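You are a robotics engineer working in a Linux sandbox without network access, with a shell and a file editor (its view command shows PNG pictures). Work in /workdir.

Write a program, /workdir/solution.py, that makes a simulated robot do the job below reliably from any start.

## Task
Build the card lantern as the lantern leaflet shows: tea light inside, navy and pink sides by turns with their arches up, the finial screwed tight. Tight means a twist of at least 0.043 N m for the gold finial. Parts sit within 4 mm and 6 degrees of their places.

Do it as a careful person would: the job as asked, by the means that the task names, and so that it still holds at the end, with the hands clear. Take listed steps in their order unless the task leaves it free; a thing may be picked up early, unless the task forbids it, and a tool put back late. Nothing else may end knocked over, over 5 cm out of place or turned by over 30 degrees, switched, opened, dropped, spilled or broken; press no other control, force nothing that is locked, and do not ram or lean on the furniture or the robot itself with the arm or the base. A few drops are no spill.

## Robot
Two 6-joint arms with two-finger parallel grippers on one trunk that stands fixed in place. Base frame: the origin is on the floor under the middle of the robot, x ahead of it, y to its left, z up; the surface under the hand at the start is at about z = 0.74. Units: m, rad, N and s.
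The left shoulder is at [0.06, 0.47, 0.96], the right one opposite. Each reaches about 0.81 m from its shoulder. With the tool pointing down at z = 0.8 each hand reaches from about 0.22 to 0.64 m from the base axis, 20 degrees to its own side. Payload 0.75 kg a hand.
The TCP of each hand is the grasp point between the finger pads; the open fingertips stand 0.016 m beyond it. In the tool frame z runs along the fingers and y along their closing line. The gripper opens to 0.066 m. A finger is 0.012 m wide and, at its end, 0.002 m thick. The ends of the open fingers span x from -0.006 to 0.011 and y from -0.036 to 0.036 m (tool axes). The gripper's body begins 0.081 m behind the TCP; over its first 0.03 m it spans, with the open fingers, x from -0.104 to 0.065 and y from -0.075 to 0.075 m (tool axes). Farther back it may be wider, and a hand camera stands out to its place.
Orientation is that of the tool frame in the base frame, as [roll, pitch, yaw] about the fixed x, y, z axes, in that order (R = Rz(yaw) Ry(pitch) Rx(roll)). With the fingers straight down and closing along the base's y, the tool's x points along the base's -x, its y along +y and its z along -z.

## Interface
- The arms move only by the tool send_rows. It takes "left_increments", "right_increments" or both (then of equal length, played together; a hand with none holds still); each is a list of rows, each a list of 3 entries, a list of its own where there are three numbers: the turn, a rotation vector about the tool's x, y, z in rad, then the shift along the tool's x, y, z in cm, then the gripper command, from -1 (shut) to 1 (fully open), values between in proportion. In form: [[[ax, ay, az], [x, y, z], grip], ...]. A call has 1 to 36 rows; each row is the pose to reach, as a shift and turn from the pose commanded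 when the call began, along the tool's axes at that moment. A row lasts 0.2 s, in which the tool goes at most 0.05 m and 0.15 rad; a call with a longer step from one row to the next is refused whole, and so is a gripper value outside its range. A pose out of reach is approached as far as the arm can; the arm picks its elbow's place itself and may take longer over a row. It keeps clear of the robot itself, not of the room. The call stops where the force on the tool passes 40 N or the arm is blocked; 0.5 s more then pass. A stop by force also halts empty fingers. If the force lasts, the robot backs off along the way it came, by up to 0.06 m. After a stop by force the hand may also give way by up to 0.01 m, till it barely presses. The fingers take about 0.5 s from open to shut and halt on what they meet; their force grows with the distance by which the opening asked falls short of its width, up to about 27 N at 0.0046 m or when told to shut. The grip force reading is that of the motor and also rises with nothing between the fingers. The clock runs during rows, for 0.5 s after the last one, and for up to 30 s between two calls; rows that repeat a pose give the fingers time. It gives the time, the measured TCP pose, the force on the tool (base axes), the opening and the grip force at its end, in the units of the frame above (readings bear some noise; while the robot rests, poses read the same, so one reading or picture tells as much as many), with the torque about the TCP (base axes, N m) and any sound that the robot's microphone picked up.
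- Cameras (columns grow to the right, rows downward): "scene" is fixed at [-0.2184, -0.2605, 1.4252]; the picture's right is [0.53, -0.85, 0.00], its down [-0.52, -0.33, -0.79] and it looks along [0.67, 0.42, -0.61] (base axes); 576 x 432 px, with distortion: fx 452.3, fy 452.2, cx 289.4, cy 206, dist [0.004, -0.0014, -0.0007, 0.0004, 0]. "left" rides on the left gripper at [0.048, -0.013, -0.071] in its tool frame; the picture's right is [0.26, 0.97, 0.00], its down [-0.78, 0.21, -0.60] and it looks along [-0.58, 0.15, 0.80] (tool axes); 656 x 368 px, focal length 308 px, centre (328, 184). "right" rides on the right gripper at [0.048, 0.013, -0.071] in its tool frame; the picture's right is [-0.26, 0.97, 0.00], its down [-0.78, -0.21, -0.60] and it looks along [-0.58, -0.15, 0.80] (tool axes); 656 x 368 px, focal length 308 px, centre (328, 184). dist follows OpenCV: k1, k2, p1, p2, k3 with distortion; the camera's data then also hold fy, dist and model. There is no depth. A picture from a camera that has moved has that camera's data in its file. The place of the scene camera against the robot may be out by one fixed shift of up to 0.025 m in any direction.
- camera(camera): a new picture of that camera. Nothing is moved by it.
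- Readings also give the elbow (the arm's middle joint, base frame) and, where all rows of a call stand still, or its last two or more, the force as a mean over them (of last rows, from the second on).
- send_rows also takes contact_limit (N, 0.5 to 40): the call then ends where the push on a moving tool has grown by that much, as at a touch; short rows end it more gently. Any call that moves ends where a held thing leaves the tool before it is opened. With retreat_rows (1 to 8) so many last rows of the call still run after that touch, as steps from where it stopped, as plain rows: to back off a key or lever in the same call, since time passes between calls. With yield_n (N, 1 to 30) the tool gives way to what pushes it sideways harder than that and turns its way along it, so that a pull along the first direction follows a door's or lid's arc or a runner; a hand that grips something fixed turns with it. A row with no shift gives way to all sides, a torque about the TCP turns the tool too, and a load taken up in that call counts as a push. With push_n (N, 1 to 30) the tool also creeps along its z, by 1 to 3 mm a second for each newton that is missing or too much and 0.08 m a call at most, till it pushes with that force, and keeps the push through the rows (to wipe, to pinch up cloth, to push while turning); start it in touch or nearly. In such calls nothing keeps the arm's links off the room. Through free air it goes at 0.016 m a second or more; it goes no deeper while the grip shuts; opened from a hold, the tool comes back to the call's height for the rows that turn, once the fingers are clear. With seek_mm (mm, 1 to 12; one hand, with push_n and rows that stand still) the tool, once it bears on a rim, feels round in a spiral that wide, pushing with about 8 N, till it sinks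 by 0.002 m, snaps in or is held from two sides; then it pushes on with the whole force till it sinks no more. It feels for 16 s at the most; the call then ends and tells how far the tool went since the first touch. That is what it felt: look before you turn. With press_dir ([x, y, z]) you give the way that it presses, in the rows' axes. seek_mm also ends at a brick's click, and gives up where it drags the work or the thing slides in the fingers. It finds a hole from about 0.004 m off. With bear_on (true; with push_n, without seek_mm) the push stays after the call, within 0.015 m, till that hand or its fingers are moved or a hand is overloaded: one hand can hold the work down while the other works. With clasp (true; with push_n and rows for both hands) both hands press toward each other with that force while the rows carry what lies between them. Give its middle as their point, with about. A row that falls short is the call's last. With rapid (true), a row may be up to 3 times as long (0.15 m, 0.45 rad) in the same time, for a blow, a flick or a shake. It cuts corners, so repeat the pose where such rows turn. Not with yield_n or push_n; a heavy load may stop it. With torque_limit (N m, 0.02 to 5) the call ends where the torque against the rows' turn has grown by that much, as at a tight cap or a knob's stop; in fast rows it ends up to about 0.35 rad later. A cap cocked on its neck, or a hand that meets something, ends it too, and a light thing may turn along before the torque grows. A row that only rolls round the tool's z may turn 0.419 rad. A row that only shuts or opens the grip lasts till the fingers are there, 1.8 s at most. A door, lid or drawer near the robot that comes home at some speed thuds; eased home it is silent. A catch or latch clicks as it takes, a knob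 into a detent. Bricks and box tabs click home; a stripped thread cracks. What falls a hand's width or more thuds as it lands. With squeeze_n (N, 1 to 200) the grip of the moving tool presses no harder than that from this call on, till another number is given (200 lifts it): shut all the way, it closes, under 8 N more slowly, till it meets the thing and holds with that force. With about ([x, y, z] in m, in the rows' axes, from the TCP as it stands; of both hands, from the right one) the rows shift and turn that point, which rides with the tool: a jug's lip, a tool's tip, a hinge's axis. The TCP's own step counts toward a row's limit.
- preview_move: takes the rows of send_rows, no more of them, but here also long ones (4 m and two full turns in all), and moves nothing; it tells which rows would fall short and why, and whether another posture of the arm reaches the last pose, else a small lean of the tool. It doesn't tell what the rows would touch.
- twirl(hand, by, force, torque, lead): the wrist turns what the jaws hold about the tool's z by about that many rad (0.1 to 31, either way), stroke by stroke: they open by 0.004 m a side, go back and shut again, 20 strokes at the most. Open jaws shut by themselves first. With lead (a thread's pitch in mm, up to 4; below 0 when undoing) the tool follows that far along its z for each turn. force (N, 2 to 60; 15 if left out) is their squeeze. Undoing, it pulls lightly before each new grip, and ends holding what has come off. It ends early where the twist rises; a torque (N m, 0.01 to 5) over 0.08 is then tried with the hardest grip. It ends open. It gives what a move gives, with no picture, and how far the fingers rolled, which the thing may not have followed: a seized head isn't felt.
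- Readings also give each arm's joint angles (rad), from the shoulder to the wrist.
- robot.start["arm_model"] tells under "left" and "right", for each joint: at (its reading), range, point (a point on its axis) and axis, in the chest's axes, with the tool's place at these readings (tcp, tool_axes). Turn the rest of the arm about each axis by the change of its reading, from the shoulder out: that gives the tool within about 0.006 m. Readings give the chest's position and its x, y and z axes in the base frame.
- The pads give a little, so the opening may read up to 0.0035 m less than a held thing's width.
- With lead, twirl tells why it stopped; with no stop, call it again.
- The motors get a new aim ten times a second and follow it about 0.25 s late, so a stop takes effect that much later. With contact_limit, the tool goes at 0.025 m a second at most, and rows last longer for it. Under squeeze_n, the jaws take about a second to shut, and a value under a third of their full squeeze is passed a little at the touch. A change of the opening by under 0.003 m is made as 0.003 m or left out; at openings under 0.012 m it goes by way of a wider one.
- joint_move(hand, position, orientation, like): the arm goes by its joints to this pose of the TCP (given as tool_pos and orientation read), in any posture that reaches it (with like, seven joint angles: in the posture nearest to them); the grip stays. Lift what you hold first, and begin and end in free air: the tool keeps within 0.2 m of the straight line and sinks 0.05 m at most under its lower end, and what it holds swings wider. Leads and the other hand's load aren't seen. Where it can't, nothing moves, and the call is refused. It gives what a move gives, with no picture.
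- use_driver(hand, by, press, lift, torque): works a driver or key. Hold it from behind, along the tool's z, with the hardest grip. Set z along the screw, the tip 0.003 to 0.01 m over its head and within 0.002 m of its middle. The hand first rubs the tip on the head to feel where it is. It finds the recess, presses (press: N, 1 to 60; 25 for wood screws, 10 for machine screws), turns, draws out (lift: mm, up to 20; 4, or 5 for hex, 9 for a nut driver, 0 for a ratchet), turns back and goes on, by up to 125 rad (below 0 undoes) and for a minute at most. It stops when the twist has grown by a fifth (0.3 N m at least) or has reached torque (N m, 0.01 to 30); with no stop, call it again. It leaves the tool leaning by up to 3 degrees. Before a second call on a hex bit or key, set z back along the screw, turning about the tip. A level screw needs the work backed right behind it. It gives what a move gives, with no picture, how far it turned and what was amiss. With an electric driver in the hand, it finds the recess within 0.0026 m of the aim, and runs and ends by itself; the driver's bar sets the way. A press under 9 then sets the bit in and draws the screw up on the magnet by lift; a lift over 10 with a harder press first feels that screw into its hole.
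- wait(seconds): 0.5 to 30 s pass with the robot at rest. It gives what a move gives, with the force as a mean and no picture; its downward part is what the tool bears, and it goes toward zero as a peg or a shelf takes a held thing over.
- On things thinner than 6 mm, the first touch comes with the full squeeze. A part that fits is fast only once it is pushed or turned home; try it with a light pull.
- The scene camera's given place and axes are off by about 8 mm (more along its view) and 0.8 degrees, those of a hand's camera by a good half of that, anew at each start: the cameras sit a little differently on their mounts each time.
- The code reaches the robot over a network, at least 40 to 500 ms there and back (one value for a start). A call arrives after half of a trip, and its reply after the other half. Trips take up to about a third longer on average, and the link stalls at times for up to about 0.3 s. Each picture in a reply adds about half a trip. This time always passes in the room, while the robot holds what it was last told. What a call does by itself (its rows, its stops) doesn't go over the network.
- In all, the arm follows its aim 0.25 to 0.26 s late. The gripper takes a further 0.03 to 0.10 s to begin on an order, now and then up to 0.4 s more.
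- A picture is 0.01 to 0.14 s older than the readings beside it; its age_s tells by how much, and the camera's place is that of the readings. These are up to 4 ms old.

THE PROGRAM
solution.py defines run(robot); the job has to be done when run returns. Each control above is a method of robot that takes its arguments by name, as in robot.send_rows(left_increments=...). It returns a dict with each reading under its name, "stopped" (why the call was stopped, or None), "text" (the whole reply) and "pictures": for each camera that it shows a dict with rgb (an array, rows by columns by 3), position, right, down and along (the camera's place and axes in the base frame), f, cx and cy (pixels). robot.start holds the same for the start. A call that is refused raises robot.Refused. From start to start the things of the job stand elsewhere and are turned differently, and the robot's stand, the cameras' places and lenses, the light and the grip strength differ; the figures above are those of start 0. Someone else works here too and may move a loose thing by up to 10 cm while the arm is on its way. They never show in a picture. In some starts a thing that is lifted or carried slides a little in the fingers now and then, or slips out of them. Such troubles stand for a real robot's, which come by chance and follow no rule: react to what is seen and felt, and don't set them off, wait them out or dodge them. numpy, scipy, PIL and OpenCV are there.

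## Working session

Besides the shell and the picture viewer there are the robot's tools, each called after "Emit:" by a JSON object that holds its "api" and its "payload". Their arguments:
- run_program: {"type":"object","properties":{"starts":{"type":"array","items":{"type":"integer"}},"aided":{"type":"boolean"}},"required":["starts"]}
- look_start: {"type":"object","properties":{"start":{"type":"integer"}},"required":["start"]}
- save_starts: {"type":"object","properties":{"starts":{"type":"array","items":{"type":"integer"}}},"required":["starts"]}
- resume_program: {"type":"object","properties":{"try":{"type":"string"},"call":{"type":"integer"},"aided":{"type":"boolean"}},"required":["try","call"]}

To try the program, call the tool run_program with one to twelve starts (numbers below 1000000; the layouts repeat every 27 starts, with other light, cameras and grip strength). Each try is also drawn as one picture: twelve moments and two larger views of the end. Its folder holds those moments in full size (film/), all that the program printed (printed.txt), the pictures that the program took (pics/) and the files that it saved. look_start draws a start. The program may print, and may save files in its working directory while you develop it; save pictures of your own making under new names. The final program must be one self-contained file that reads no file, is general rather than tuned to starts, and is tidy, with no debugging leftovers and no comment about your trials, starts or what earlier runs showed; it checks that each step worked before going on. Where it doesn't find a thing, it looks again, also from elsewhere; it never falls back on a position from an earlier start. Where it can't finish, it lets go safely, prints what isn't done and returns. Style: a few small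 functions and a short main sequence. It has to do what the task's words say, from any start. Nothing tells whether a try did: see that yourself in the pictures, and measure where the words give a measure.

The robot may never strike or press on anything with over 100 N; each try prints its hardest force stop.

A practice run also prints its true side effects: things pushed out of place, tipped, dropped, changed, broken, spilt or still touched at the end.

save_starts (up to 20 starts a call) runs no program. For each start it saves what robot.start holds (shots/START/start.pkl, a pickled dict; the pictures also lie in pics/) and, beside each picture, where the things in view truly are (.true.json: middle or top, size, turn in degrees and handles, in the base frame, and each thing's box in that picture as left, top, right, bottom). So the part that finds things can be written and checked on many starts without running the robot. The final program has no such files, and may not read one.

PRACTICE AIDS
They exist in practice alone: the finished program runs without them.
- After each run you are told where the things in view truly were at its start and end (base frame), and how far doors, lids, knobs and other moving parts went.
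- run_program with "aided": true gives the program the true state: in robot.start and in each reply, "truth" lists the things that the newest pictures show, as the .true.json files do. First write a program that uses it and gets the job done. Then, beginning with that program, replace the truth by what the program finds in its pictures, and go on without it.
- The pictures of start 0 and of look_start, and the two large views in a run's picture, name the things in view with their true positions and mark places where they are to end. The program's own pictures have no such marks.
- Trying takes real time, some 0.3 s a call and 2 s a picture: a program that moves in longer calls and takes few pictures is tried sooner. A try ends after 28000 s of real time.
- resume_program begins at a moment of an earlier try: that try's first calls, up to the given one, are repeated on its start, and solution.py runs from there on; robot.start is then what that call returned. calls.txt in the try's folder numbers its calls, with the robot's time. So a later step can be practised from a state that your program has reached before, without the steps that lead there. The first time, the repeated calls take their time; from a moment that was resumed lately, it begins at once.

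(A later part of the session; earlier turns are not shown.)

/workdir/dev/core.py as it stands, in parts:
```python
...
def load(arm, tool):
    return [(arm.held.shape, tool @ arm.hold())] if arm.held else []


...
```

```bash
cd /workdir && grep -v ' fit ' runs/032*/printed.txt | cut -c1-200 | head -80; echo ------; grep -v ' fit ' runs/033*/printed.txt | cut -c1-220 | head -60; echo -----;  grep -v ' fit ' runs/034*/printed.txt | cut -c1-220 | head -60
```

```text
[244 575s] restored /workdir/runs/028_start0/cp_held_575.70.pkl 0.01400000000000091
[246 582s] station left [-0.74  0.47  1.36 -0.09  0.97  0.12] 1.7607719957389925
[248 590s] hover A [  1.1  19.8 126.6] gA [-0.5 20.8] B [-16.3 -22.7] gB [ -0.1 -20.8] GAP 41.6 rot [  2.4  -0.4 -22.2] pl [ 2.4  1.3 -1.1]
[251 598s] door A [ 3.5 24.4 99.2] gA [ 2.2 21.9] B [  3.  -21.6] gB [  0.1 -21.1] GAP 42.9 rot [ 0.5 -0.9 -0.7] pl [ 2.3  1.6 -1.1]
[253 602s] mid A [ 0.2 22.2 50.1] gA [-0.2 20.7] B [  0.2 -23.8] gB [ -0.2 -20.3] GAP 41.0 rot [-0.4  0.1  0. ] pl [ 2.3  1.5 -1.1]
[255 607s] low A [-0.1 22.4 23.3] gA [-0.2 20.5] B [ -0.2 -23.6] gB [ -0.3 -20.6] GAP 41.2 rot [ 0.3  0.5 -0.1] pl [ 2.4  1.3 -1.2]
[260 621s] door A [ 0.4 24.  99.5] gA [-0.  21.4] B [  0.2 -22. ] gB [  1.4 -21.7] GAP 43.1 rot [ 0.3 -0.2 -0.2] pl [ 2.3  1.2 -1.1]
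[262 625s] mid A [-0.2 21.6 49.7] gA [-0.4 20.4] B [ -0.2 -24.4] gB [ -0.3 -21.1] GAP 41.4 rot [-0.6 -0.2 -0.1] pl [ 2.4  1.2 -1.1]
[264 631s] low A [ 0.3 21.7 23. ] gA [-0.2 20.6] B [  0.4 -24.3] gB [ -0.2 -20.6] GAP 41.2 rot [-0.7 -0.3  0.2] pl [ 2.7  1.3 -1.1]
[269 645s] door A [ -0.5  25.7 100.1] gA [ 2.7 25.6] B [ -0.5 -20.3] gB [ -0.1 -20.2] GAP 45.8 rot [ 0.9  0.  -0.1] pl [ 2.7  1.1 -1. ]
[271 649s] mid A [-0.4 22.1 50.2] gA [ 2.3 22.6] B [ -0.6 -23.9] gB [ -0.6 -20.7] GAP 43.3 rot [-0.2  0.1 -0.2] pl [ 2.6  1.2 -1. ]
[273 654s] low A [ 0.1 21.9 26.1] gA [ 0.  20.6] B [ -0.1 -24.1] gB [  0.  -21.3] GAP 41.9 rot [ 0.4  0.7 -0.2] pl [ 2.6  1.1 -1. ]
[277 659s] free A [-0.5 22.6  0. ] gA [-0.  20.5] B [  0.3 -23.4] gB [ -0.1 -20.5] GAP 41.0 rot [-0.2  0.1  1. ] pl [ 2.6  1.1 -1. ]
[277 659s] CHECKPOINT card wall 191 cpu 6 {'send_rows': 171, 'camera': 8}
[277 659s] PLAN 1.0 card1 right [-0.  1. 96.] az 89 tilt 50 -> right [-0.  1. 96.] az 30 tilt 50
[282 668s] grab card1 0.5
[283 671s] CHECKPOINT held wall 206 cpu 8 {'send_rows': 184, 'camera': 9}
[285 682s] station left [-0.54  0.23  1.96 -0.76  0.57  1.19] 1.709735411808803
[287 687s] hover A [  1.1  16.4 122.5] gA [-0.  20.6] B [ 18.  -26.4] gB [  0.2 -20.4] GAP 41.0 rot [ 0.2  0.1 21.6] pl [ 2.1  1.2 -1.1]
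[290 695s] door A [ -0.6  24.9 100.6] gA [ 0.2 22.2] B [ -0.5 -21.1] gB [  0.5 -20.7] GAP 42.9 rot [0.7 0.2 0.2] pl [ 2.3  1.2 -1.2]
[292 699s] mid A [-0.3 21.5 48.9] gA [ 0.3 20.6] B [ -0.3 -24.5] gB [  0.1 -21.6] GAP 42.2 rot [-0.4 -0.1 -0. ] pl [ 2.5  1.  -1.1]
[294 704s] low A [-0.2 24.3 32.3] gA [ 0.2 21.5] B [ -0.  -21.7] gB [  0.3 -20.6] GAP 42.1 rot [0.4 0.1 0.2] pl [ 2.4  1.2 -1.1]
[299 718s] door A [-1.2 23.2 96.3] gA [-0.6 20.6] B [ -0.9 -22.8] gB [ -0.4 -20.8] GAP 41.4 rot [0.5 0.1 0.4] pl [ 2.2  1.3 -1.2]
[301 722s] mid A [-1.1 20.4 47.3] gA [-0.2 20.4] B [ -1.3 -25.6] gB [ -0.1 -22.8] GAP 43.2 rot [-0.6  0.4 -0.3] pl [ 2.3  1.3 -1.2]
[303 727s] low A [-0.1 24.6 32.4] gA [ 0.4 21.9] B [ -0.4 -21.4] gB [ -0.1 -20.6] GAP 42.5 rot [ 0.2  0.3 -0.4] pl [ 2.3  1.2 -1.1]
[306 736s] low A [-0.8 22.9 30.3] gA [-0.2 20.5] B [ -0.9 -23.1] gB [ -0.3 -20.6] GAP 41.1 rot [-0.2 -0.1 -0.1] pl [ 2.3  0.9 -0.8]
[311 749s] door A [-0.4 23.8 97.3] gA [-0.8 20.8] B [ -0.1 -22.2] gB [ -0.2 -20.5] GAP 41.3 rot [ 0.5 -0.2  0.4] pl [ 2.3  0.9 -0.9]
[313 753s] mid A [-0.3 21.4 48. ] gA [-0.5 20.5] B [  0.1 -24.6] gB [ -0.4 -21.6] GAP 42.1 rot [-0.5 -0.2  0.5] pl [ 1.9  1.5 -1. ]
[315 758s] low A [ 0.4 24.4 30. ] gA [ 0.1 21.6] B [  0.3 -21.6] gB [ -0.1 -20.4] GAP 42.0 rot [ 0.1 -0.3 -0.1] pl [ 2.1  1.2 -0.9]
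[319 763s] free A [-0.1 22.9  0.3] gA [-0.  20.3] B [  0.1 -23.1] gB [ -0.  -20.5] GAP 40.8 rot [ 0.1 -0.   0.3] pl [ 2.2  1.1 -0.9]
[319 763s] CHECKPOINT card wall 412 cpu 13 {'send_rows': 377, 'camera': 18}
[319 763s] PLAN 5.0 card3 right [ -0. -20.  96.] az 89 tilt 50 -> left [ -0. -19.  97.] az -30 tilt 40
[324 777s] grab card3 0.5
[326 787s] station left [-0.17 -0.28  2.34 -1.03  1.13  1.84] 1.77655290516305
[334 803s] grab card3 0.5
[336 807s] CHECKPOINT held wall 468 cpu 16 {'send_rows': 429, 'camera': 20}
[339 816s] station right [ 0.5   0.45  1.37  0.63  1.08 -1.25] 1.625175348637446
[341 822s] hover A [ -0.5  16.2 121.7] gA [-0.3 20.2] B [-18.  -26.4] gB [ -0.1 -20.7] GAP 41.0 rot [  0.   -0.1 -22.3] pl [ 2.   0.6 -0.9]
[344 829s] door A [-0.6 24.2 93.6] gA [ 0.1 21.4] B [ -0.6 -21.8] gB [ -0.1 -20.6] GAP 41.9 rot [ 0.2 -0.1 -0. ] pl [ 1.7  0.7 -1. ]
[346 833s] mid A [ 0.6 23.  52.7] gA [ 0.3 20.4] B [  0.5 -23. ] gB [  0.4 -20.6] GAP 41.0 rot [ 0.4 -0.2 -0.1] pl [ 1.9  0.6 -0.8]
[348 839s] low A [-0.9 22.8 29.9] gA [-0.1 20.5] B [ -0.8 -23.2] gB [ -0.1 -20.5] GAP 41.0 rot [-0.3  0.3  0.1] pl [ 1.8  0.8 -0.8]
[353 852s] door A [ 0.9 23.3 95.7] gA [ 2.3 23.4] B [  1.2 -22.7] gB [  0.  -22.8] GAP 46.2 rot [ 0.5 -0.2  0.3] pl [ 1.8  0.7 -0.9]
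[355 856s] mid A [ 0.9 23.1 51.5] gA [ 0.8 20.4] B [  1.1 -22.9] gB [  0.9 -20.7] GAP 41.1 rot [ 0.2 -0.1  0.2] pl [ 1.8  0.6 -0.8]
[357 862s] low A [-0.  22.7 26.7] gA [ 0.3 20.6] B [ -0.2 -23.3] gB [  0.2 -20.4] GAP 41.0 rot [-0.2  0.4 -0.2] pl [ 2.   0.7 -0.9]
[362 875s] door A [ 0.8 22.5 91. ] gA [ 1.3 21.2] B [  0.8 -23.5] gB [  0.6 -23.3] GAP 44.5 rot [ 0.3 -0.3 -0.1] pl [ 2.   0.5 -1. ]
[364 879s] mid A [ 1.1 22.9 52.9] gA [ 1.1 20.8] B [  0.9 -23.1] gB [  0.8 -20.7] GAP 41.5 rot [ 0.2  0.1 -0.2] pl [ 2.   0.5 -1. ]
[366 884s] low A [-1.  23.8 29.7] gA [-0.1 21.1] B [ -0.9 -22.2] gB [ -0.1 -20.4] GAP 41.5 rot [-0.2  0.3  0.2] pl [ 1.8  0.6 -1. ]
[370 889s] free A [ 0.2 22.9  0.3] gA [ 0.  20.4] B [ -0.3 -23.1] gB [ -0.  -20.5] GAP 40.9 rot [ 0.   0.1 -0.6] pl [ 1.9  0.8 -1. ]
[370 889s] CHECKPOINT card wall 652 cpu 20 {'send_rows': 600, 'camera': 29}
------
[370 889s] restored /workdir/runs/032_start0/cp_card_889.20.pkl 0.006
[370 889s] PLAN 0.6 ring left [44. -6. 14.] az 30 tilt 20 -> left [44. -6. 14.] az -90 tilt 20
[375 900s] grab ring 28.6
[378 913s] station right [ 0.66  0.24  1.67  0.25  0.95 -0.63] 2.9066798528335664
[380 917s] eye [-0.36 -0.51 30.06  0.07  0.37  0.32] [-0.51 -0.09  0.01  0.27 -0.21  0.32 -0.32 -0.78  0.09 -0.31 -0.47 -0.17]
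[382 919s] hover [ 1.25  1.46 12.54  0.14 -0.17  0.1 ] [-0.3   0.28  0.28  0.82  0.15  0.73  0.28 -0.16  0.05 -0.02 -0.16  0.2 ] [0.89 0.03 0.24][-0.45 -0.02  0.14] [1.48 0.03 0.04][-0.   0.  -1.5]
[382 919s] CHECKPOINT ringhover wall 588 cpu 5 {'send_rows': 30, 'camera': 2}
[383 920s] near [ 1.66 -0.21  7.02 -0.1  -0.2  -0.17]
[384 922s] near [-0.45 -0.17 11.5  -0.17  0.02 -0.16]
[386 924s] touch [ 0.26 -0.89  2.46 -0.33 -0.29 -0.02] [-0.23  0.22  0.07 -0.09 -0.14 -0.13 -0.    0.    0.41 -0.09  0.    0.  ] [ 0.77 -0.09  0.37][-0.38 -0.06  0.09] [1.01 0.14 0.04][-0.    0.   -1.41]
[387 926s]  feed [-0.22 -0.36 -0.52  0.   -0.02 -0.19]
[388 926s] fed [-0.2  -0.38 -0.28  0.03  0.07 -0.32] [-0.46  0.52 -0.17  0.21 -0.11 -0.17 -0.    0.    0.12 -0.33  0.    0.  ] [0.68 0.19 0.26][-0.46 -0.08  0.12] [1.45 0.06 0.04][-0.    0.   -1.28]
[392 930s] free [-0.44  0.57  0.08  0.09  0.06 -0.12]
[392 930s] CHECKPOINT ring wall 614 cpu 6 {'send_rows': 53, 'camera': 4}
[392 930s] PLAN 0.7 roof right [-0. -6. 56.] az -3 tilt 30 -> right [-0. -6. 56.] az 30 tilt 30
Traceback (most recent call last):
  File "solution.py", line 1279, in run
    arm,goal=fetch(w,[w.roof],shift(z=116.5),BY_THE_BOSS); set_roof(arm,goal)
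             ~~~~~^^^^^^^^^^^^^^^^^^^^^^^^^^^^^^^^^^^^^^^
  File "solution.py", line 977, in fetch
    pick(arm, thing, G, way)
    ~~~~^^^^^^^^^^^^^^^^^^^^
  File "solution.py", line 938, in pick
    raise Trouble(f'the {thing.name} is not where it was')
lantern.Trouble: the roof is not where it was
-----
[392 930s] restored /workdir/runs/033_start0/cp_ring_930.40.pkl 0.004
[392 930s] PLAN 0.7 roof right [-0. -6. 56.] az -3 tilt 30 -> right [-0. -6. 56.] az 30 tilt 30
[396 937s]  spot roof 1.16 [ -93. -234.    0.]
[396 937s] PLAN 0.7 roof right [-0. -6. 56.] az 120 tilt 30 -> right [-0. -6. 56.] az 30 tilt 30
[401 953s] grab roof 24.8
[405 971s] own [ 0.18 -6.94 23.22 -3.66 -0.37  0.23]
[406 973s] station left [-0.6   0.28  1.75 -0.6   0.67  0.95] 1.5470607314785265
[408 978s] station left [-0.31  0.3   1.61 -0.7   1.11  1.5 ] 1.5391622332406136
[410 982s] eye [ 0.83 -1.9  22.14 -2.06 -0.15 -0.48]
[412 983s] hover [-1.1  -1.32 16.57 -0.24  0.25  1.  ] [4.17 0.41 8.54][0.05 2.24 0.46] [ 0.84 -0.73  0.04][-0.   0.  -1.6]
[412 983s] CHECKPOINT roofhover wall 113 cpu 11 {'send_rows': 48, 'camera': 5}
[413 985s] near [ 0.58 -0.18 10.4  -0.31 -0.17  0.34]
[414 986s] near [ 0.74  0.36  8.65 -0.06  0.03 -0.32]
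[416 988s] touch [-0.06  0.1   2.79 -0.25 -0.42 -0.29] [4.17 0.38 8.59][0.02 2.21 0.56] [ 1.4  -0.49  0.04][-0.    0.   -1.48]
[417 990s]  feed [-1.61  3.9   2.01  0.9   0.06  0.6 ]
[418 990s] fed [-0.42  0.69  1.93  0.42  0.17 -0.23] [4.14 0.29 8.64][-0.12  2.69  0.57] [ 1.5  -0.09  0.04][-0.    0.   -1.44]
[422 994s] free [ 0.78 -0.18  1.76 -0.12 -0.12  0.  ]
[422 994s] CHECKPOINT roof wall 139 cpu 13 {'send_rows': 71, 'camera': 7}
[423 996s] station right [ 1.21  0.86  1.09 -0.59  1.37  1.96] 0.9608108174678822
[425 1005s] station right [ 1.21  0.66  1.46 -0.7   1.03  1.83] 0.9339469360840728
[427 1010s] station right [ 1.21  0.85  1.09 -0.59  1.37  1.97] 0.8446543009753092
```

```bash
cd /workdir && grep -v ' fit ' runs/035*/printed.txt | cut -c1-200 | head -40; echo ------; grep -v ' fit ' runs/036*/printed.txt | cut -c1-220 | head -110; echo -----;  grep -v ' fit ' runs/037*/printed.txt | cut -c1-220 | head -60
```

```text
[422 995s] restored /workdir/runs/034_start0/cp_roof_994.50.pkl 0.011000000000000228
[422 995s] PLAN 1.8 finial right [-4.  0. 20.] az 100 tilt 40 -> right [-4.  0. 20.] az 80 tilt 40
[427 1010s] grab finial 21.1
[428 1013s] az 15 -80 20
[430 1020s] own [ 1.82  1.6  21.86 -0.19 -0.44  0.07]
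[430 1020s] station left [-0.31  0.27  1.55 -0.67  1.18  1.44] 1.7456035443259785
[432 1023s] eye [ 0.64  1.7  22.07 -0.34  0.53  0.07]
[435 1025s] hover [ 1.19 -0.5  15.04 -0.06 -1.02 -0.15] [ 0.98 -0.22  0.18][-0.07 -0.02  0.21] [ 1.06 -0.26  0.05][-0.01  0.   -1.41]
[435 1025s] CHECKPOINT finhover wall 99 cpu 10 {'send_rows': 26, 'camera': 4}
[436 1027s] near [-0.47 -0.15 13.22  0.22 -0.29 -0.21]
[437 1029s] near [ 0.39 -1.97 12.36 -0.55 -0.17  0.04]
[440 1030s] touch [-0.31  0.08  5.95 -0.16 -0.12  0.54] [ 1.33  0.67 -0.01][-0.06 -0.05  0.07] [1.12 0.22 0.05][-0.01  0.   -1.53]
[443 1034s] stir [-0.24  0.12  5.93 -0.1  -0.68  0.67] [0.69 1.58 0.38][-0.1   0.01 -0.34] [ 1.56 -0.42  0.05][-0.01  0.   -1.47]
[444 1039s] Mz 0.080 F [-8.2, -13.5, 2.2] grip 21.1/26.5 roll 7.9
[446 1039s] turned [-0.33  0.    5.74 -0.21 -0.54  0.41] [0.47 2.23 0.29][ 0.07  0.08 -0.62] [ 1.67 -0.31  0.05][-0.01  0.   -1.38]
[448 1045s] back [-2.01  0.44  0.27  0.33  0.22 -0.21]
[449 1046s] Mz -0.014 F [-11.1, -8.3, 0.0] grip 21.1/26.8 roll 7.2
[450 1050s] Mz 0.072 F [-10.4, -16.2, 2.1] grip 21.1/26.6 roll 2.8
[452 1050s] turned [-0.27  0.13  5.37  0.01 -0.63  0.18] [1.47 3.43 0.71][ 0.    0.14 -0.33] [ 1.83 -0.62  0.05][-0.01  0.   -1.45]
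[454 1056s] back [-0.27  1.07 -0.08  0.06  0.04 -0.07]
[455 1057s] Mz 0.013 F [-15.3, -10.9, 0.3] grip 20.8/26.7 roll 1.9
[456 1060s] Mz 0.046 F [-10.0, -13.7, 1.9] grip 20.8/26.7 roll 0.2
[458 1060s] turned [ 1.59 -0.27  4.97 -1.17 -6.3   0.22] [0.28 3.35 0.72][ 0.02  0.16 -0.38] [ 1.77 -0.44  0.05][-0.01  0.   -1.37]
Traceback (most recent call last):
  File "solution.py", line 1338, in run
    arm,goal=fetch(w,[w.finial],shift(z=118+BOSS_TOP),BY_THE_BARREL); set_finial(arm,goal)
                                                                      ~~~~~~~~~~^^^^^^^^^^
  File "solution.py", line 1331, in set_finial
    guide(arm,[(at(a,h),0*DOWN) for a in np.linspace(a1,a0,int((a0-a1)/7.5)+1)]); P('back',stray(fin,at(a0,h)))
    ~~~~~^^^^^^^^^^^^^^^^^^^^^^^^^^^^^^^^^^^^^^^^^^^^^^^^^^^^^^^^^^^^^^^^^^^^^^^
  File "solution.py", line 1099, in guide
    raise Trouble(f'the {arm.side} arm cannot reach its aim')
lantern.Trouble: the right arm cannot reach its aim
------
[435 1026s] restored /workdir/runs/035_start0/cp_finhover_1024.90.pkl 0.00999999999999818
[435 1026s] az 20 -80 21
[436 1027s] near [-1.36  0.09 12.37 -0.07  0.11  0.05]
[437 1028s] near [ 0.26 -2.7  12.43 -0.33 -0.1   0.2 ]
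[439 1030s] touch [-0.09 -2.87  7.8  -0.81 -0.42 -0.21] [ 1.1 -0.2  0.3][-0.07 -0.06  0.17] [ 1.19 -0.25  0.05][-0.01  0.   -1.46]
[440 1034s] Mz 0.044 F [-9.6, -15.2, -1.8] grip 21.1/26.8 roll 1.0
[441 1034s] turned [-0.14 -0.12  5.91 -0.13 -0.1   3.14] [-0.16 -0.36  0.48][ 0.02  0.06 -1.98] [ 0.84 -0.42  0.05][-0.01  0.   -2.08]
[444 1039s] H 5.80 [ 0.28 -0.9   0.66][-0.11 -0.07 -2.19] [ 0.94 -0.65  0.05][-0.01  0.   -2.27]
[446 1044s] Mz 0.087 F [-7.1, -12.1, 1.1] grip 20.8/26.0 roll 0.0
[450 1053s] Mz 0.115 F [-9.1, -14.3, 1.7] grip 20.5/26.5 roll 7.4
[453 1058s] H 5.22 [ 0.18 -1.    0.71][-0.14 -0.1  -2.33] [ 0.8  -0.69  0.05][-0.01  0.   -2.43]
[455 1063s] Mz 0.086 F [-9.4, -13.8, 0.9] grip 21.1/27.1 roll 2.3
[459 1072s] Mz 0.083 F [-9.6, -15.1, -0.2] grip 20.8/26.8 roll 7.0
[462 1077s] H 4.61 [ 0.4  -0.65  0.63][-0.1  -0.06 -2.27] [ 1.12 -0.44  0.05][-0.01  0.   -2.37]
[464 1082s] Mz 0.062 F [-8.2, -13.3, 0.3] grip 20.8/27.2 roll 1.1
[468 1091s] Mz 0.061 F [-8.2, -13.4, -0.1] grip 21.1/27.1 roll 5.0
[471 1095s] H 4.11 [ 0.16 -0.56  0.7 ][-0.08 -0.03 -2.42] [ 0.94 -0.39  0.05][-0.01  0.   -2.51]
[473 1100s] Mz 0.039 F [-8.9, -13.6, 0.9] grip 20.8/26.5 roll 2.1
[477 1109s] Mz 0.093 F [-9.9, -16.5, -0.3] grip 20.8/26.7 roll -0.9
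[480 1114s] H 3.60 [ 0.08 -0.61  0.75][-0.12  0.01 -2.61] [ 0.94 -0.36  0.05][-0.01  0.   -2.7 ]
[482 1119s] Mz 0.120 F [-8.6, -13.9, -0.3] grip 21.1/27.3 roll 10.3
[486 1128s] Mz 0.124 F [-10.0, -14.7, 0.3] grip 20.8/26.8 roll 2.4
[489 1133s] H 3.03 [ 0.23 -0.7   0.73][-0.12 -0.03 -2.48] [ 1.   -0.47  0.05][-0.01  0.   -2.54]
[491 1138s] Mz 0.091 F [-7.5, -13.3, 1.8] grip 20.5/26.9 roll 6.7
[495 1147s] Mz 0.074 F [-9.7, -15.8, 0.0] grip 21.1/26.9 roll 1.2
[498 1152s] H 2.54 [ 0.22 -0.78  0.85][-0.12 -0.08 -2.4 ] [ 0.88 -0.55  0.05][-0.01  0.   -2.47]
[500 1157s] Mz 0.074 F [-8.8, -14.5, 0.5] grip 20.8/26.6 roll 0.7
[504 1166s] Mz 0.008 F [-1.7, -3.2, 1.6] grip 20.8/27.2 roll 1.3
[507 1171s] H 1.94 [ 0.33 -0.84  0.82][-0.16 -0.08 -2.54] [ 1.01 -0.56  0.05][-0.01  0.   -2.62]
[509 1176s] Mz 0.060 F [-8.4, -13.5, -0.6] grip 21.1/27.0 roll 0.8
[513 1185s] Mz 0.028 F [-10.2, -15.8, 0.0] grip 20.8/27.3 roll 3.3
[516 1189s] H 1.37 [ 0.32 -0.65  0.79][-0.13 -0.04 -2.65] [ 1.08 -0.44  0.05][-0.    0.   -2.73]
[518 1194s] Mz 0.078 F [-8.5, -14.0, 0.0] grip 20.8/26.8 roll 0.1
[522 1199s] H 1.23 [0.4  0.47 0.6 ][ 0.07 -0.01 -3.39] [ 1.75 -0.45  0.05][-0.01  0.   -1.85]
[524 1204s] Mz 0.054 F [-9.5, -15.8, -0.3] grip 21.1/27.2 roll 2.0
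[528 1208s] H 0.98 [-0.05  0.74  0.54][ 0.06  0.07 -3.83] [ 1.93 -0.63  0.05][-0.01  0.   -1.72]
[530 1214s] Mz 0.097 F [-9.4, -15.0, 1.0] grip 20.8/27.4 roll 9.3
[534 1218s] H 0.75 [-0.28  0.53  0.44][ 0.11  0.05 -3.53] [ 1.96 -0.67  0.05][-0.01  0.   -1.79]
[534 1218s] CHECKPOINT low wall 609 cpu 7 {'send_rows': 565, 'camera': 11}
[536 1223s] Mz 0.096 F [10.8, 10.5, 0.0] grip 21.3/7.3 roll -8.3
[537 1225s] Mz 0.019 F [-9.7, -14.3, 0.3] grip 21.3/6.3 roll 1.6
[538 1225s] held [-0.53  0.45  0.48][ 0.1   0.07 -3.55]
[542 1230s] H 0.42 [-0.41  0.28  0.45][ 0.04  0.03 -2.98] [ 2.09 -0.74  0.05][-0.01  0.   -1.93]
[544 1235s] Mz 0.088 F [11.4, 12.0, -0.2] grip 21.6/7.4 roll -5.7
[545 1237s] Mz -0.002 F [-8.6, -14.5, 0.0] grip 21.6/7.6 roll -3.7
[546 1237s] held [-0.57  0.18  0.52][ 0.03  0.03 -3.06]
[550 1242s] H 0.16 [-0.4   0.65  0.51][ 0.05  0.02 -3.16] [ 2.17 -0.89  0.05][-0.01  0.   -2.01]
[552 1247s] Mz 0.025 F [10.9, 11.0, -0.4] grip 21.3/6.7 roll -1.4
[553 1249s] Mz -0.033 F [-9.9, -13.1, 0.4] grip 21.6/8.4 roll -2.6
[554 1249s] held [-0.17  0.56  0.56][ 0.06  0.   -3.1 ]
[558 1254s] H 0.05 [-0.74  0.79  0.5 ][ 0.02 -0.   -3.91] [ 2.11 -1.03  0.05][-0.01  0.   -1.73]
[560 1259s] Mz 0.071 F [11.1, 12.2, 0.1] grip 21.3/7.1 roll 0.7
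[561 1261s] Mz -0.002 F [-9.7, -14.2, 0.4] grip 21.6/8.7 roll -8.0
[562 1261s] held [-0.73  0.7   0.49][ 0.02 -0.   -3.67]
[566 1266s] H 0.06 [-1.03  0.49  0.49][ 0.05 -0.   -3.28] [ 2.13 -0.78  0.05][-0.01  0.   -2.33]
[568 1271s] Mz 0.065 F [9.9, 10.0, -1.1] grip 21.3/6.9 roll -9.6
[569 1273s] Mz 0.010 F [-9.3, -13.9, 0.3] grip 21.3/7.3 roll -5.0
[570 1273s] held [-1.03  0.47  0.47][ 0.06  0.   -3.28]
[574 1278s] H 0.05 [-0.5   0.74  0.56][ 0.03  0.02 -2.3 ] [ 3.14 -0.97  0.05][-0.01  0.   -7.99]
[574 1278s] CHECKPOINT soft wall 768 cpu 12 {'send_rows': 708, 'camera': 22}
-----
[534 1219s] restored /workdir/runs/036_start0/cp_low_1218.50.pkl 0.013999999999999999
[535 1219s] H 0.85 [ 1.76 -1.21  0.05][-0.01  0.   -1.4 ] fin -73.0 roof 85.0 ring 147.0 plinth -92.0
[537 1225s] LIM 0.02 100 1 turned 100 Mz 0.099 F [-8.2, -14.3, 1.0] grip 21.1/16.2 roll -2.4 fin -172.0 roof 85.0 ring 147.0 plinth -92.0
[540 1230s] H 0.51 [ 1.88 -1.09  0.05][-0.01  0.   -1.6 ] fin -172.0 roof 85.0 ring 147.0 plinth -92.0
[542 1236s] LIM 0.04 100 1 turned 100 Mz 0.090 F [-9.1, -15.2, -0.2] grip 21.3/12.8 roll 5.2 fin 88.0 roof 84.0 ring 146.0 plinth -92.0
[545 1240s] H 0.17 [ 1.92 -0.93  0.05][-0.01  0.   -1.81] fin 89.0 roof 85.0 ring 147.0 plinth -92.0
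[547 1247s] LIM 0.05 100 1 turned 100 Mz -0.023 F [-9.0, -13.8, -0.3] grip 20.8/15.2 roll -12.6 fin 16.0 roof 39.0 ring 101.0 plinth -136.0
[550 1252s] H 0.22 [2.19 0.77 0.05][-0.01  0.   14.34] fin 19.0 roof 41.0 ring 104.0 plinth -136.0
Traceback (most recent call last):
  File "solution.py", line 1329, in run
    a,r=swing(a0,a0-span,force,7.5 if span>90 else 4,torque_limit=lim); P('LIM',lim,span,force,'turned %.0f'%(a0-a),mom(arm),yaws());
        ~~~~~^^^^^^^^^^^^^^^^^^^^^^^^^^^^^^^^^^^^^^^^^^^^^^^^^^^^^^^^^
  File "solution.py", line 1320, in swing
    q=arm.reach(w.plinth.pose()@goal@shift(z=h)@rz(x*DEG)@G,q); path.append(q+arm.exert(q,[0,0,8],force*DOWN))
                                                                              ~~~~~~~~~^^^^^^^^^^^^^^^^^^^^^^
  File "solution.py", line 744, in exert
    J = np.array([apply(self.chain.tool(q + d), point) - apply(self.chain.tool(q), point) for d in 1e-5 * np.eye(6)])
                                        ~~^~~
TypeError: unsupported operand type(s) for +: 'NoneType' and 'float'
```

```bash
cd /workdir && ls -l --time-style=full-iso runs/005_start0 runs/005_start1 | head -50; nproc; free -g; ps aux --sort=-%cpu | head
```

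```text
runs/005_start0:
total 1640
-rw-r--r-- 1 agent agent    6050 1970-01-01 00:00:00.000000000 +0000 calls.txt
drwxr-xr-x 2 agent agent    4096 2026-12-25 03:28:35.571265598 +0000 film
-rw-r--r-- 1 agent agent 1336000 1970-01-01 00:00:00.000000000 +0000 film.png
-rw-r--r-- 1 agent agent  314313 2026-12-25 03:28:18.699264886 +0000 log.pkl
drwxr-xr-x 2 agent agent    4096 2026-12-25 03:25:09.739281736 +0000 pics
-rw-r--r-- 1 agent agent     843 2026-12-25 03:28:18.698483840 +0000 printed.txt
-rw-r--r-- 1 agent agent    1228 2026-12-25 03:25:09.382835291 +0000 solution.py

runs/005_start1:
total 1724
-rw-r--r-- 1 agent agent    6079 1970-01-01 00:00:00.000000000 +0000 calls.txt
drwxr-xr-x 2 agent agent    4096 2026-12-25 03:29:13.895267214 +0000 film
-rw-r--r-- 1 agent agent 1423234 1970-01-01 00:00:00.000000000 +0000 film.png
-rw-r--r-- 1 agent agent  314313 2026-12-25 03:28:56.460455810 +0000 log.pkl
drwxr-xr-x 2 agent agent    4096 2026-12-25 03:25:08.304326030 +0000 pics
-rw-r--r-- 1 agent agent     837 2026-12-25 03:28:56.456413927 +0000 printed.txt
-rw-r--r-- 1 agent agent    1228 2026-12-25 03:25:07.948402075 +0000 solution.py
2
               total        used        free      shared  buff/cache   available
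Mem:               3           0           3           0           0           3
Swap:              0           0           0
USER       PID %CPU %MEM    VSZ   RSS TTY      STAT START   TIME COMMAND
root         1  0.2  0.3  65308 13368 ?        S<Ll 03:11   0:45 /process_api --firecracker-init --addr 0.0.0.0:2024 --max-ws-buffer-size 32768 --block-local-connections --log-vsock-port 5002 --control-vsock-port 5001 --listen-vsock-port 2024 --tcp-readiness-only --auth-required
root      5195  0.2  0.0      0     0 ?        I    07:20   0:02 [kdamond.0]
root      4924  0.0  0.0      0     0 ?        I    06:51   0:00 [kworker/0:0-virtio_vsock]
root      5127  0.0  0.0      0     0 ?        I    07:08   0:00 [kworker/1:0-virtio_vsock]
root        15  0.0  0.0      0     0 ?        I    03:11   0:01 [rcu_preempt]
root        43  0.0  0.0      0     0 ?        SN   03:11   0:01 [khugepaged]
root        41  0.0  0.0      0     0 ?        S    03:11   0:00 [kcompactd0]
agent      444  0.0  0.1   6040  5072 ?        Ss   03:11   0:00 bash /dev/fd/3
```

```bash
cd /workdir && cat dev/e2.py dev/e3.py dev/e4.py; grep -v ' fit ' runs/026*/printed.txt | cut -c1-160 | head -70; cat shots/0/pics/000_scene.json; cat shots/0/pics/000_scene.true.json | head -c 2500
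```

```text
def run(robot):
    robot=Spy(robot); w,goal=restore(robot)
    L,R=w.arms; L.robot=R.robot=robot; board=w.things[0]; post=L.held
    for a in w.arms: a.way,a.trim=np.ones(6),np.zeros((2,6))
    c=unit(inv(post.local())[:3,3]*[1,1,0]); a=round(np.arctan2(c[1],c[0])/(60*DEG))*60*DEG; F=rz(a); P(c,a/DEG)
    def off(): return untwist(inv(board.pose()@goal@F)@post.pose()@F)/doubt(1,1)
    foot=lambda tag='': P(tag,'foot',off(),'F',DEV.last['left_contact_force'],L.opening)
    at=lambda h,u=0,v=0,t=0: board.pose()@goal@F@shift(u,v,h)@ry(t*DEG)@inv(F)@inv(post.local())
    def rows(spec):
        out=[]
        for h,u,v,t,s in spec:
            q=L.reach(at(h,u,v,t),L.q); out.append(q+s*L.give(q,post.local()[:3,3]))
        return out
    try:
        L.go(at(24),4)
        for k in range(14):
            v0=(0,1,-1,0,1.5,-1.5,0)[k%7]; tl=4 if k<7 else 6
            L.go(at(23,-3,v0,tl),4); L.go(at(19,-3,v0,tl),2); o0=off()[:3]
            L.drive(rows([(h,-3,v0,tl,0) for h in(17,15.5)]+[(14,-3,v0,tl,s) for s in(0,2,4)]),False); o1=off()[:3]
            L.drive(rows([(14,u,v0+1.2*np.sin(i*1.2),tl,4) for i,u in enumerate(np.linspace(-3,5,14))]),False); o2=off()[:3]
            L.drive(rows([(14-8*f,3*(1-f),v0+0.7*np.sin(f*12),tl*(1-f),3) for f in np.linspace(0,1,8)]),False); o3=off()
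            P(k,v0,o0,o1,o2,o3,'IN' if o3[2]<11 else '')
            if k==13 and o3[2]<11: break
            L.go(at(22),3,free=False)
            if k==6: p=R.picture(); p.measure(board); p.measure(post); foot()
        else: return
        L.go(at(0),1.5,free=False); foot('down')
        for s in(5,10,20,30):
            q=L.reach(at(0),L.q); g=L.give(q,post.local()[:3,3]); r=L.drive([q+s*g]*3,False); foot('press %d'%s)
        L.way*=0; L.drive([L.q.copy()]*2,False); L.way+=1; foot('relax')
        checkpoint((w,goal),'in')
        L.fingers(34); L.go(L.pose()@shift(z=-40),4)
        post.attach(board,goal,doubt([.5,.5,3],2)); L.held=None
        p=R.picture(); p.measure(board); p.measure(post); foot()
        observe(R,post,board,[[0,0,121]],0.05,most=2); foot()
    finally: flush_pic()
def run(robot):
    robot=Spy(robot); w=restore(robot)
    try:
        if w is None: w=setup(robot); checkpoint(w,'setup')
        L,R=w.arms; L.robot=R.robot=robot
        tea=named(w,'tea')[0]
        if tea.parent is w.board:
            arm,thing,G,goal=choose(w.arms,[tea],shift(z=13),BY_THE_SIDES)
            pick(arm,thing,G,BY_THE_SIDES); set_tea_light(arm,goal); checkpoint(w,'tea')
        for k in(5,4,0,3,1,2)[sum(p.parent is w.plinth for p in named(w,'post')):]:
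            arm,post,G,goal=choose([L],[p for p in named(w,'post') if p.parent is w.board],SOCKETS[k]@shift(z=4),BY_THE_SHAFT)
            pick(arm,post,G,BY_THE_SHAFT); set_post(arm,goal)
            checkpoint(w,'post%d'%k)
    finally: flush_pic()
def peek(arm,focus,az,tilt,d,*things):
    for far in (0,20,40,80):
        T=shift(*focus)@pointing(az,tilt)@shift(*-apply(HAND_CAMERA[arm.side],[0,0,d+far])); q=arm.reach(T)
        if q is not None and surroundings(arm,other=False).gap(body(arm,q))>12:
            travel(arm,q); look(arm,*things); P('PEEK',far); return
    P('cannot',focus,az,tilt)
def run(robot):
    robot=Spy(robot); w=restore(robot)
    try:
        L,R=w.arms; L.robot=R.robot=robot; B=w.board.pose()
        for k in(5,4,0,3,1,2)[sum(p.parent is w.plinth for p in named(w,'post')):]:
            arm,post,G,goal=choose([L],[p for p in named(w,'post') if p.parent is w.board],SOCKETS[k]@shift(z=4),BY_THE_SHAFT)
            pick(arm,post,G,BY_THE_SHAFT); set_post(arm,goal)
            checkpoint(w,'post%d'%k)
        L.fingers(66); R.fingers(66); posts=named(w,'post'); cards=named(w,'card')
        peek(L,apply(B,[-45,26,125]),-50,0,110,*posts)
        peek(L,apply(B,[-45,26,125]),-20,25,100,*posts)
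        peek(L,apply(B,[-117,205,12]),-40,20,170,*named(w,'ring'))
        peek(L,apply(B,[-117,205,12]),-10,0,170,*named(w,'ring'))
        peek(R,apply(B,[13,-206,30]),10,10,170,*cards)
        peek(R,apply(B,[13,-206,30]),60,15,170,*cards)
        peek(R,apply(B,[13,-282,30]),90,25,130,*cards)
        peek(R,named(w,'finial')[0].pose()[:3,3],30,20,130,*named(w,'finial'))
        peek(R,named(w,'roof')[0].pose()[:3,3]+[0,0,45],50,25,130,*named(w,'roof'))
    finally: flush_pic()
[124 306s] restored /workdir/runs/024_start0/cp_post1_305.50.pkl 0.015
[124 306s] PLAN 3.0 left post4 G [-1.5  -4.01 42.46] az -90 -> -0 tilt 42
[129 317s] grab post4 13.0
[135 335s]  at [-1.27  1.12 13.4   0.02 11.16 -0.06]
[136 338s]  at [ 2.32  1.34  9.27  0.17 10.56 -0.16]
[136 338s]  at [ 2.32  1.34  9.27  0.17 10.56 -0.16]
[137 340s]  at [ 4.64  2.12  2.63  0.54 -0.36  0.05]
[138 342s]  feed [-3.26  2.26 -0.3  -0.03  0.2   0.52]
[142 346s]  free [ 0.13  0.01 -0.1   0.08  0.04  0.93] [1.59 3.26 0.02][-0.   0.  -0.7]
[142 346s] CHECKPOINT post2
[146 357s] PEEK 0
[148 362s] PEEK 20
[150 368s] PEEK 0
[152 371s] PEEK 0
[154 376s] PEEK 0
[156 379s] PEEK 40
[158 386s] PEEK 0
[160 394s] PEEK 20
[162 402s] PEEK 0
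{"position": [-0.2184, -0.2605, 1.4252], "right": [0.5336, -0.8458, 0.0], "down": [-0.5165, -0.3259, -0.7918], "along": [0.6697, 0.4225, -0.6107], "f": 452.3, "cx": 289.4, "cy": 206.0, "fy": 452.2, "dist": [0.004, -0.0014, -0.0007, 0.0004, 0], "model": "radial", "age_s": 0.111}{"time_s": 0.0, "things": [{"name": "grooved post", "centre": [0.518, 0.171, 0.81], "size": [0.014, 0.016, 0.121], "yaw": -60.0, "tilt": 0, "foot_top_z": [0.75, 0.871], "box": [302, 168, 309, 209]}, {"name": "grooved post", "centre": [0.518, 0.223, 0.81], "size": [0.014, 0.016, 0.121], "yaw": -60.0, "tilt": 0, "foot_top_z": [0.75, 0.871], "box": [284, 163, 290, 202]}, {"name": "grooved post", "centre": [0.518, 0.275, 0.81], "size": [0.014, 0.016, 0.121], "yaw": -60.0, "tilt": 0, "foot_top_z": [0.75, 0.871], "box": [265, 157, 273, 195]}, {"name": "grooved post", "centre": [0.576, 0.171, 0.81], "size": [0.014, 0.016, 0.121], "yaw": -60.0, "tilt": 0, "foot_top_z": [0.75, 0.871], "box": [314, 158, 321, 196]}, {"name": "grooved post", "centre": [0.576, 0.223, 0.81], "size": [0.014, 0.016, 0.121], "yaw": -60.0, "tilt": 0, "foot_top_z": [0.75, 0.871], "box": [296, 152, 302, 190]}, {"name": "grooved post", "centre": [0.576, 0.275, 0.81], "size": [0.014, 0.016, 0.121], "yaw": -60.0, "tilt": 0, "foot_top_z": [0.75, 0.871], "box": [279, 147, 284, 184]}, {"name": "navy star side", "centre": [0.514, -0.12, 0.8], "size": [0.046, 0.002, 0.1], "yaw": -90.0, "tilt": 1, "foot_top_z": [0.75, 0.85], "box": [410, 217, 438, 259]}, {"name": "pink flower side", "centre": [0.514, -0.196, 0.8], "size": [0.046, 0.002, 0.1], "yaw": -90.0, "tilt": 1, "foot_top_z": [0.75, 0.85], "box": [444, 229, 476, 273]}, {"name": "navy star side", "centre": [0.514, -0.272, 0.8], "size": [0.046, 0.002, 0.1], "yaw": -90.0, "tilt": 1, "foot_top_z":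 [0.75, 0.85], "box": [481, 243, 518, 287]}, {"name": "pink flower side", "centre": [0.58, -0.12, 0.8], "size": [0.046, 0.002, 0.1], "yaw": -90.0, "tilt": 1, "foot_top_z": [0.75, 0.85], "box": [423, 200, 448, 242]}, {"name": "navy star side", "centre": [0.58, -0.196, 0.8], "size": [0.046, 0.002, 0.1], "yaw": -90.0, "tilt": 1, "foot_top_z": [0.75, 0.85], "box": [457, 212, 485, 254]}, {"name": "pink flower side", "centre": [0.58, -0.272, 0.8], "size": [0.046, 0.002, 0.1], "yaw": -90.0, "tilt": 1, "foot_top_z": [0.75, 0.85], "box": [494, 223, 525, 251]}, {"name": "battery tea light", "centre": [0.365, 0.052, 0.768], "size": [0.037, 0.037, 0.036], "yaw": -90.0, "tilt": 0, "foot_top_z": [0.75, 0.786], "box": [308, 256, 325, 274]}, {"name": "crown ring", "centre": [0.385, 0.215, 0.762], "size": [0.136, 0.118, 0.007], "yaw": -90.0, "tilt": 0, "foot_top_z": [0.759, 0.766], "box": [231, 213, 285, 254]}, {"name": "lantern roof", "centre": [0.347, -0.183, 0.78], "size"
```

```bash
cd /workdir && df -h . /tmp | cat; du -sh runs; grep -v ' fit ' runs/023*/printed.txt | cut -c1-260 | head -20; grep ' fit ' runs/023*/printed.txt | head -20; ls runs/023*/ | head -40; ls runs/023*/pics | head; python - <<'E'
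import json,glob,numpy as np,pickle
for s in range(27):
    d=pickle.load(open(f'shots/{s}/start.pkl','rb'))
    t={}
    for c in('scene','left','right'):
        for x in json.load(open(f'shots/{s}/pics/000_{c}.true.json'))['things']: t[x['name']]=x
    y0=t['crown ring']['centre'][1]-.205 if 'crown ring' in t else np.nan
    print(s,round(y0,2),*[(n[:8],(1000*(np.array(t[n]['centre'][:2])-[.502,y0])).round()) for n in('battery tea light','lantern roof','gold finial') if n in t],np.round(d['left_tool_pos'],2),np.round(d['right_tool_pos'],2),d['chest position'])
E
```

```text
Filesystem      Size  Used Avail Use% Mounted on
/dev/vda        252G  2.3G   79G   3% /
/dev/vda        252G  2.3G   79G   3% /
778M	runs
[13 40s] off [-0.97 -0.   -0.34  2.66  0.    0.54] [0.26 0.53 0.43 0.12 0.2  0.55] mount [-4.95  2.06  3.68 -0.64 -0.42 -0.15] [1.11 1.26 1.22 0.13 0.31 0.39]
[20 64s] off [ 0.51  0.2  -0.39 -1.26  0.04 -1.73] [0.18 0.6  0.66 0.14 0.49 0.59] mount [ 1.33  0.05 -0.17 -0.04  0.04 -0.13] [1.05 1.92 1.76 0.14 0.3  0.39]
[20 64s] CHECKPOINT setup
Traceback (most recent call last):
  File "solution.py", line 1148, in run
    arm,thing,G,goal=choose(w.arms,[tea],shift(z=13),BY_THE_SIDES)
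                     ~~~~~~^^^^^^^^^^^^^^^^^^^^^^^^^^^^^^^^^^^^^^^
  File "solution.py", line 907, in choose
    raise Trouble(f'no way to take the {things[0].name}')
lantern.Trouble: no way to take the tea
[6 16s]   fit l board 0.72 m2 [-7.57 10.24 -3.09][-0.68  2.49  2.22]
[6 16s]   fit l plinth 0.97 m1 [-0.97 -0.02  1.59][-0.3   0.09 -0.18]
[8 20s]   fit l board 0.75 m4 [9.43 1.81 1.  ][ 0.1  -0.61  0.05]
[8 20s]   fit l plinth 0.95 m1 [ 0.59 -0.07 -0.83][ 0.14 -0.23  0.1 ]
[10 26s]   fit l board 0.93 m1 [-0.64 -0.37 -0.85][-0.01  0.08 -0.04]
[10 26s]   fit l plinth 0.97 m1 [-0.62 -0.3   0.56][-0.08  0.01 -0.09]
[12 34s]   fit l board 0.67 m0 [-1.07  0.24 -0.25][-0.09  0.21 -0.06]
[12 34s]   fit l plinth 0.92 m0 [ 0.95 -0.22 -0.42][ 0.05 -0.05  0.08]
[15 45s]   fit r board 0.86 m1 [ 2.47 -4.8  -5.18][ 0.86  1.17 -2.36]
[15 45s]   fit r plinth 0.97 m0 [-3.39 -2.15  2.82][-0.24 -0.07 -0.2 ]
[17 49s]   fit r board 0.91 m0 [1.08 1.29 0.21][ 0.1   0.01 -0.09]
[17 49s]   fit r plinth 0.94 m0 [0.05 0.23 0.07][-0.04  0.05 -0.03]
[19 55s]   fit r board 0.72 m0 [ 0.18 -0.12  0.02][ 0.01  0.   -0.02]
[19 55s]   fit r plinth 0.97 m0 [ 0.19  0.13 -0.46][0.09 0.04 0.01]
calls.txt
cp_setup_63.60.pkl
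film
film.png
pics
printed.txt
solution.py
v0006.jpg
v0006.pkl
v0008.jpg
v0008.pkl
v0010.jpg
v0010.pkl
v0012.jpg
v0012.pkl
v0015.jpg
v0015.pkl
v0017.jpg
v0017.pkl
v0019.jpg
v0019.pkl
000_left.json
000_left.png
000_right.json
000_right.png
000_scene.json
000_scene.png
008_left.json
008_left.png
011_left.json
011_left.png
0 0.01 ('battery ', array([-137.,   42.])) ('lantern ', array([-155., -193.])) ('gold fin', array([-108.,  -52.])) [0.32 0.73 0.98] [ 0.4  -0.12  0.96] [0.0001, -0.0001, 0.9599]
1 -0.04 ('battery ', array([-137.,   42.])) ('lantern ', array([-136., -214.])) ('gold fin', array([-132.,  -24.])) [0.28 0.08 1.07] [ 0.31 -0.73  1.02] [0.0001, 0.0001, 0.96]
2 0.01 ('battery ', array([-111.,   57.])) ('lantern ', array([-183., -255.])) ('gold fin', array([-87., -50.])) [0.31 0.73 0.98] [ 0.34 -0.09  1.04] [0.0002, 0.0, 0.96]
3 0.01 ('battery ', array([-137.,   42.])) ('lantern ', array([-177., -190.])) ('gold fin', array([-92., -64.])) [0.32 0.73 1.08] [ 0.32 -0.14  1.01] [-0.0001, 0.0, 0.96]
4 -0.04 ('battery ', array([-121.,   56.])) ('lantern ', array([-109., -213.])) ('gold fin', array([-137.,  -42.])) [0.34 0.7  1.06] [ 0.32 -0.14  1.04] [0.0001, 0.0001, 0.9599]
5 0.01 ('battery ', array([-124.,   52.])) ('lantern ', array([-177., -155.])) ('gold fin', array([-137.,  -42.])) [0.37 0.19 1.  ] [ 0.34 -0.71  1.06] [0.0002, 0.0, 0.96]
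6 -0.04 ('battery ', array([-137.,   42.])) ('lantern ', array([-135., -224.])) ('gold fin', array([-95., -20.])) [0.34 0.7  1.06] [ 0.31 -0.17  1.08] [-0.0001, 0.0001, 0.9599]
7 0.01 ('battery ', array([-113.,   16.])) ('lantern ', array([ -72., -212.])) ('gold fin', array([-105.,  -49.])) [0.39 0.15 0.96] [ 0.33 -0.71  0.99] [0.0001, 0.0001, 0.96]
8 -0.04 ('battery ', array([-137.,   42.])) ('lantern ', array([ -97., -224.])) ('gold fin', array([-118.,  -23.])) [0.34 0.7  1.07] [ 0.32 -0.14  1.04] [-0.0001, -0.0, 0.9599]
9 0.06 ('battery ', array([-107.,   40.])) ('lantern ', array([-117., -205.])) ('gold fin', array([-113.,  -18.])) [0.34 0.24 1.08] [ 0.35 -0.07  1.01] [-0.0001, -0.0, 0.96]
10 0.01 ('battery ', array([-137.,   42.])) ('lantern ', array([-132., -228.])) ('gold fin', array([-89., -42.])) [0.31 0.17 1.06] [ 0.37 -0.19  0.99] [-0.0001, -0.0, 0.9599]
11 0.01 ('battery ', array([-114.,   46.])) ('lantern ', array([-109., -244.])) ('gold fin', array([-137.,  -42.])) [0.32 0.73 1.06] [ 0.28 -0.08  1.08] [0.0001, -0.0002, 0.96]
12 0.01 ('battery ', array([-137.,   42.])) ('lantern ', array([-133., -250.])) ('gold fin', array([-96., -16.])) [0.31 0.73 1.  ] [ 0.32 -0.14  1.03] [-0.0001, 0.0, 0.9599]
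13 -0.09 ('battery ', array([-137.,   42.])) ('lantern ', array([-170., -207.])) ('gold fin', array([-131.,  -64.])) [0.36 0.67 0.95] [ 0.4  -0.32  1.05] [-0.0001, 0.0, 0.9601]
14 0.01 ('battery ', array([-137.,   42.])) ('lantern ', array([-102., -236.])) ('gold fin', array([-88., -61.])) [0.32 0.73 1.06] [ 0.33 -0.12  1.05] [-0.0, 0.0, 0.9598]
15 0.01 ('battery ', array([-101.,   35.])) ('lantern ', array([-180., -225.])) ('gold fin', array([-97., -69.])) [0.33 0.13 1.05] [ 0.38 -0.18  0.99] [0.0, -0.0, 0.9601]
16 0.01 ('battery ', array([-118.,   29.])) ('lantern ', array([-134., -232.])) ('gold fin', array([-91., -94.])) [0.37 0.19 1.01] [ 0.32 -0.14  1.05] [-0.0001, 0.0001, 0.9602]
17 0.11 ('battery ', array([-137.,   42.])) ('lantern ', array([-152., -248.])) [0.39 0.33 1.02] [ 0.29 -0.6   1.01] [-0.0, -0.0001, 0.9599]
18 0.01 ('battery ', array([-127.,   20.])) ('lantern ', array([-183., -233.])) ('gold fin', array([-111.,  -77.])) [0.4  0.22 0.99] [ 0.33 -0.71  1.04] [-0.0001, 0.0002, 0.9601]
19 0.11 ('battery ', array([-120.,   35.])) ('lantern ', array([-152., -210.])) ('gold fin', array([-125.,  -29.])) [0.36 0.28 0.99] [ 0.29 -0.6   1.06] [0.0, -0.0001, 0.9601]
20 0.01 ('battery ', array([-101.,   19.])) ('lantern ', array([-172., -247.])) ('gold fin', array([-102.,  -94.])) [0.33 0.12 1.05] [ 0.34 -0.1   1.04] [0.0002, -0.0, 0.9602]
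21 0.11 ('battery ', array([-103.,   42.])) ('lantern ', array([-184., -246.])) ('gold fin', array([-105.,  -54.])) [0.44 0.38 1.05] [ 0.29 -0.6   1.06] [-0.0001, -0.0, 0.9599]
22 -0.09 ('battery ', array([-123.,   47.])) ('lantern ', array([-163., -239.])) ('gold fin', array([-126.,  -86.])) [0.36 0.67 1.05] [ 0.33 -0.26  1.09] [-0.0002, -0.0, 0.9599]
23 0.01 ('battery ', array([-107.,   50.])) ('lantern ', array([-154., -146.])) ('gold fin', array([-89., -41.])) [0.32 0.73 1.02] [ 0.32 -0.15  1.01] [0.0, 0.0001, 0.96]
24 0.01 ('battery ', array([-112.,   23.])) ('lantern ', array([-141., -217.])) ('gold fin', array([-137.,  -42.])) [0.32 0.73 1.  ] [ 0.39 -0.14  0.96] [0.0002, -0.0001, 0.9601]
25 0.11 ('battery ', array([-110.,   58.])) ('lantern ', array([-116., -241.])) ('gold fin', array([-93., -85.])) [0.4  0.3  1.07] [ 0.29 -0.03  1.05] [-0.0001, -0.0002, 0.96]
26 0.01 ('lantern ', array([-146., -246.])) ('gold fin', array([-111.,  -30.])) [0.31 0.73 1.01] [ 0.33 -0.7   0.95] [0.0001, -0.0001, 0.9602]
```

View /workdir/shots/0/pics/000_scene.png

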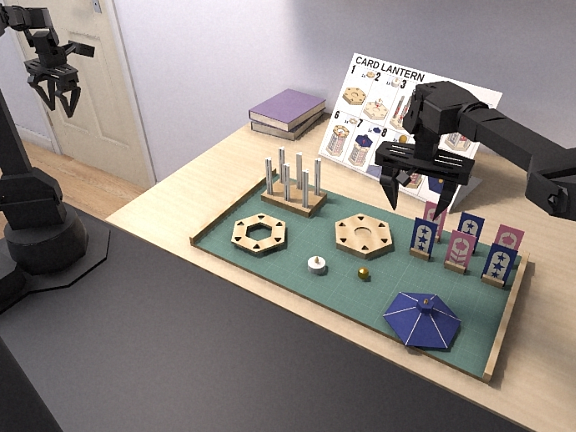

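```bash
cd /workdir && python - <<'E'
import json,glob,numpy as np,pickle
for s in range(27):
    t={}
    for c in('scene','left','right'):
        for x in json.load(open(f'shots/{s}/pics/000_{c}.true.json'))['things']: t[x['name']]=x
    y0=t['crown ring']['centre'][1]-.205
    print(s,[(n,(1000*(np.array(x['centre'])-[.502,y0,.75])).round().astype(int).tolist(),(1000*np.array(x['size'])).astype(int).tolist()) for n,x in t.items() if not any(k in n for k in('post','side','tea light','ring','roof','finial','plinth'))])
E
python - <<'E'
import cv2,numpy as np
ims=[cv2.resize(cv2.imread(f'/workdir/shots/{s}/pics/000_scene.png'),(384,288)) for s in range(1,21)]
cv2.imwrite('/workdir/dev/a.png',np.vstack([np.hstack(ims[i:i+5]) for i in range(0,20,5)]))
E
```

```text
0 []
1 []
2 []
3 []
4 []
5 []
6 []
7 []
8 []
9 []
10 []
11 []
12 []
13 []
14 []
15 []
16 []
17 [('lantern project board', [-45, 0, 4], [660, 340, 28])]
18 []
19 []
20 []
21 []
22 []
23 []
24 []
25 []
26 []
```

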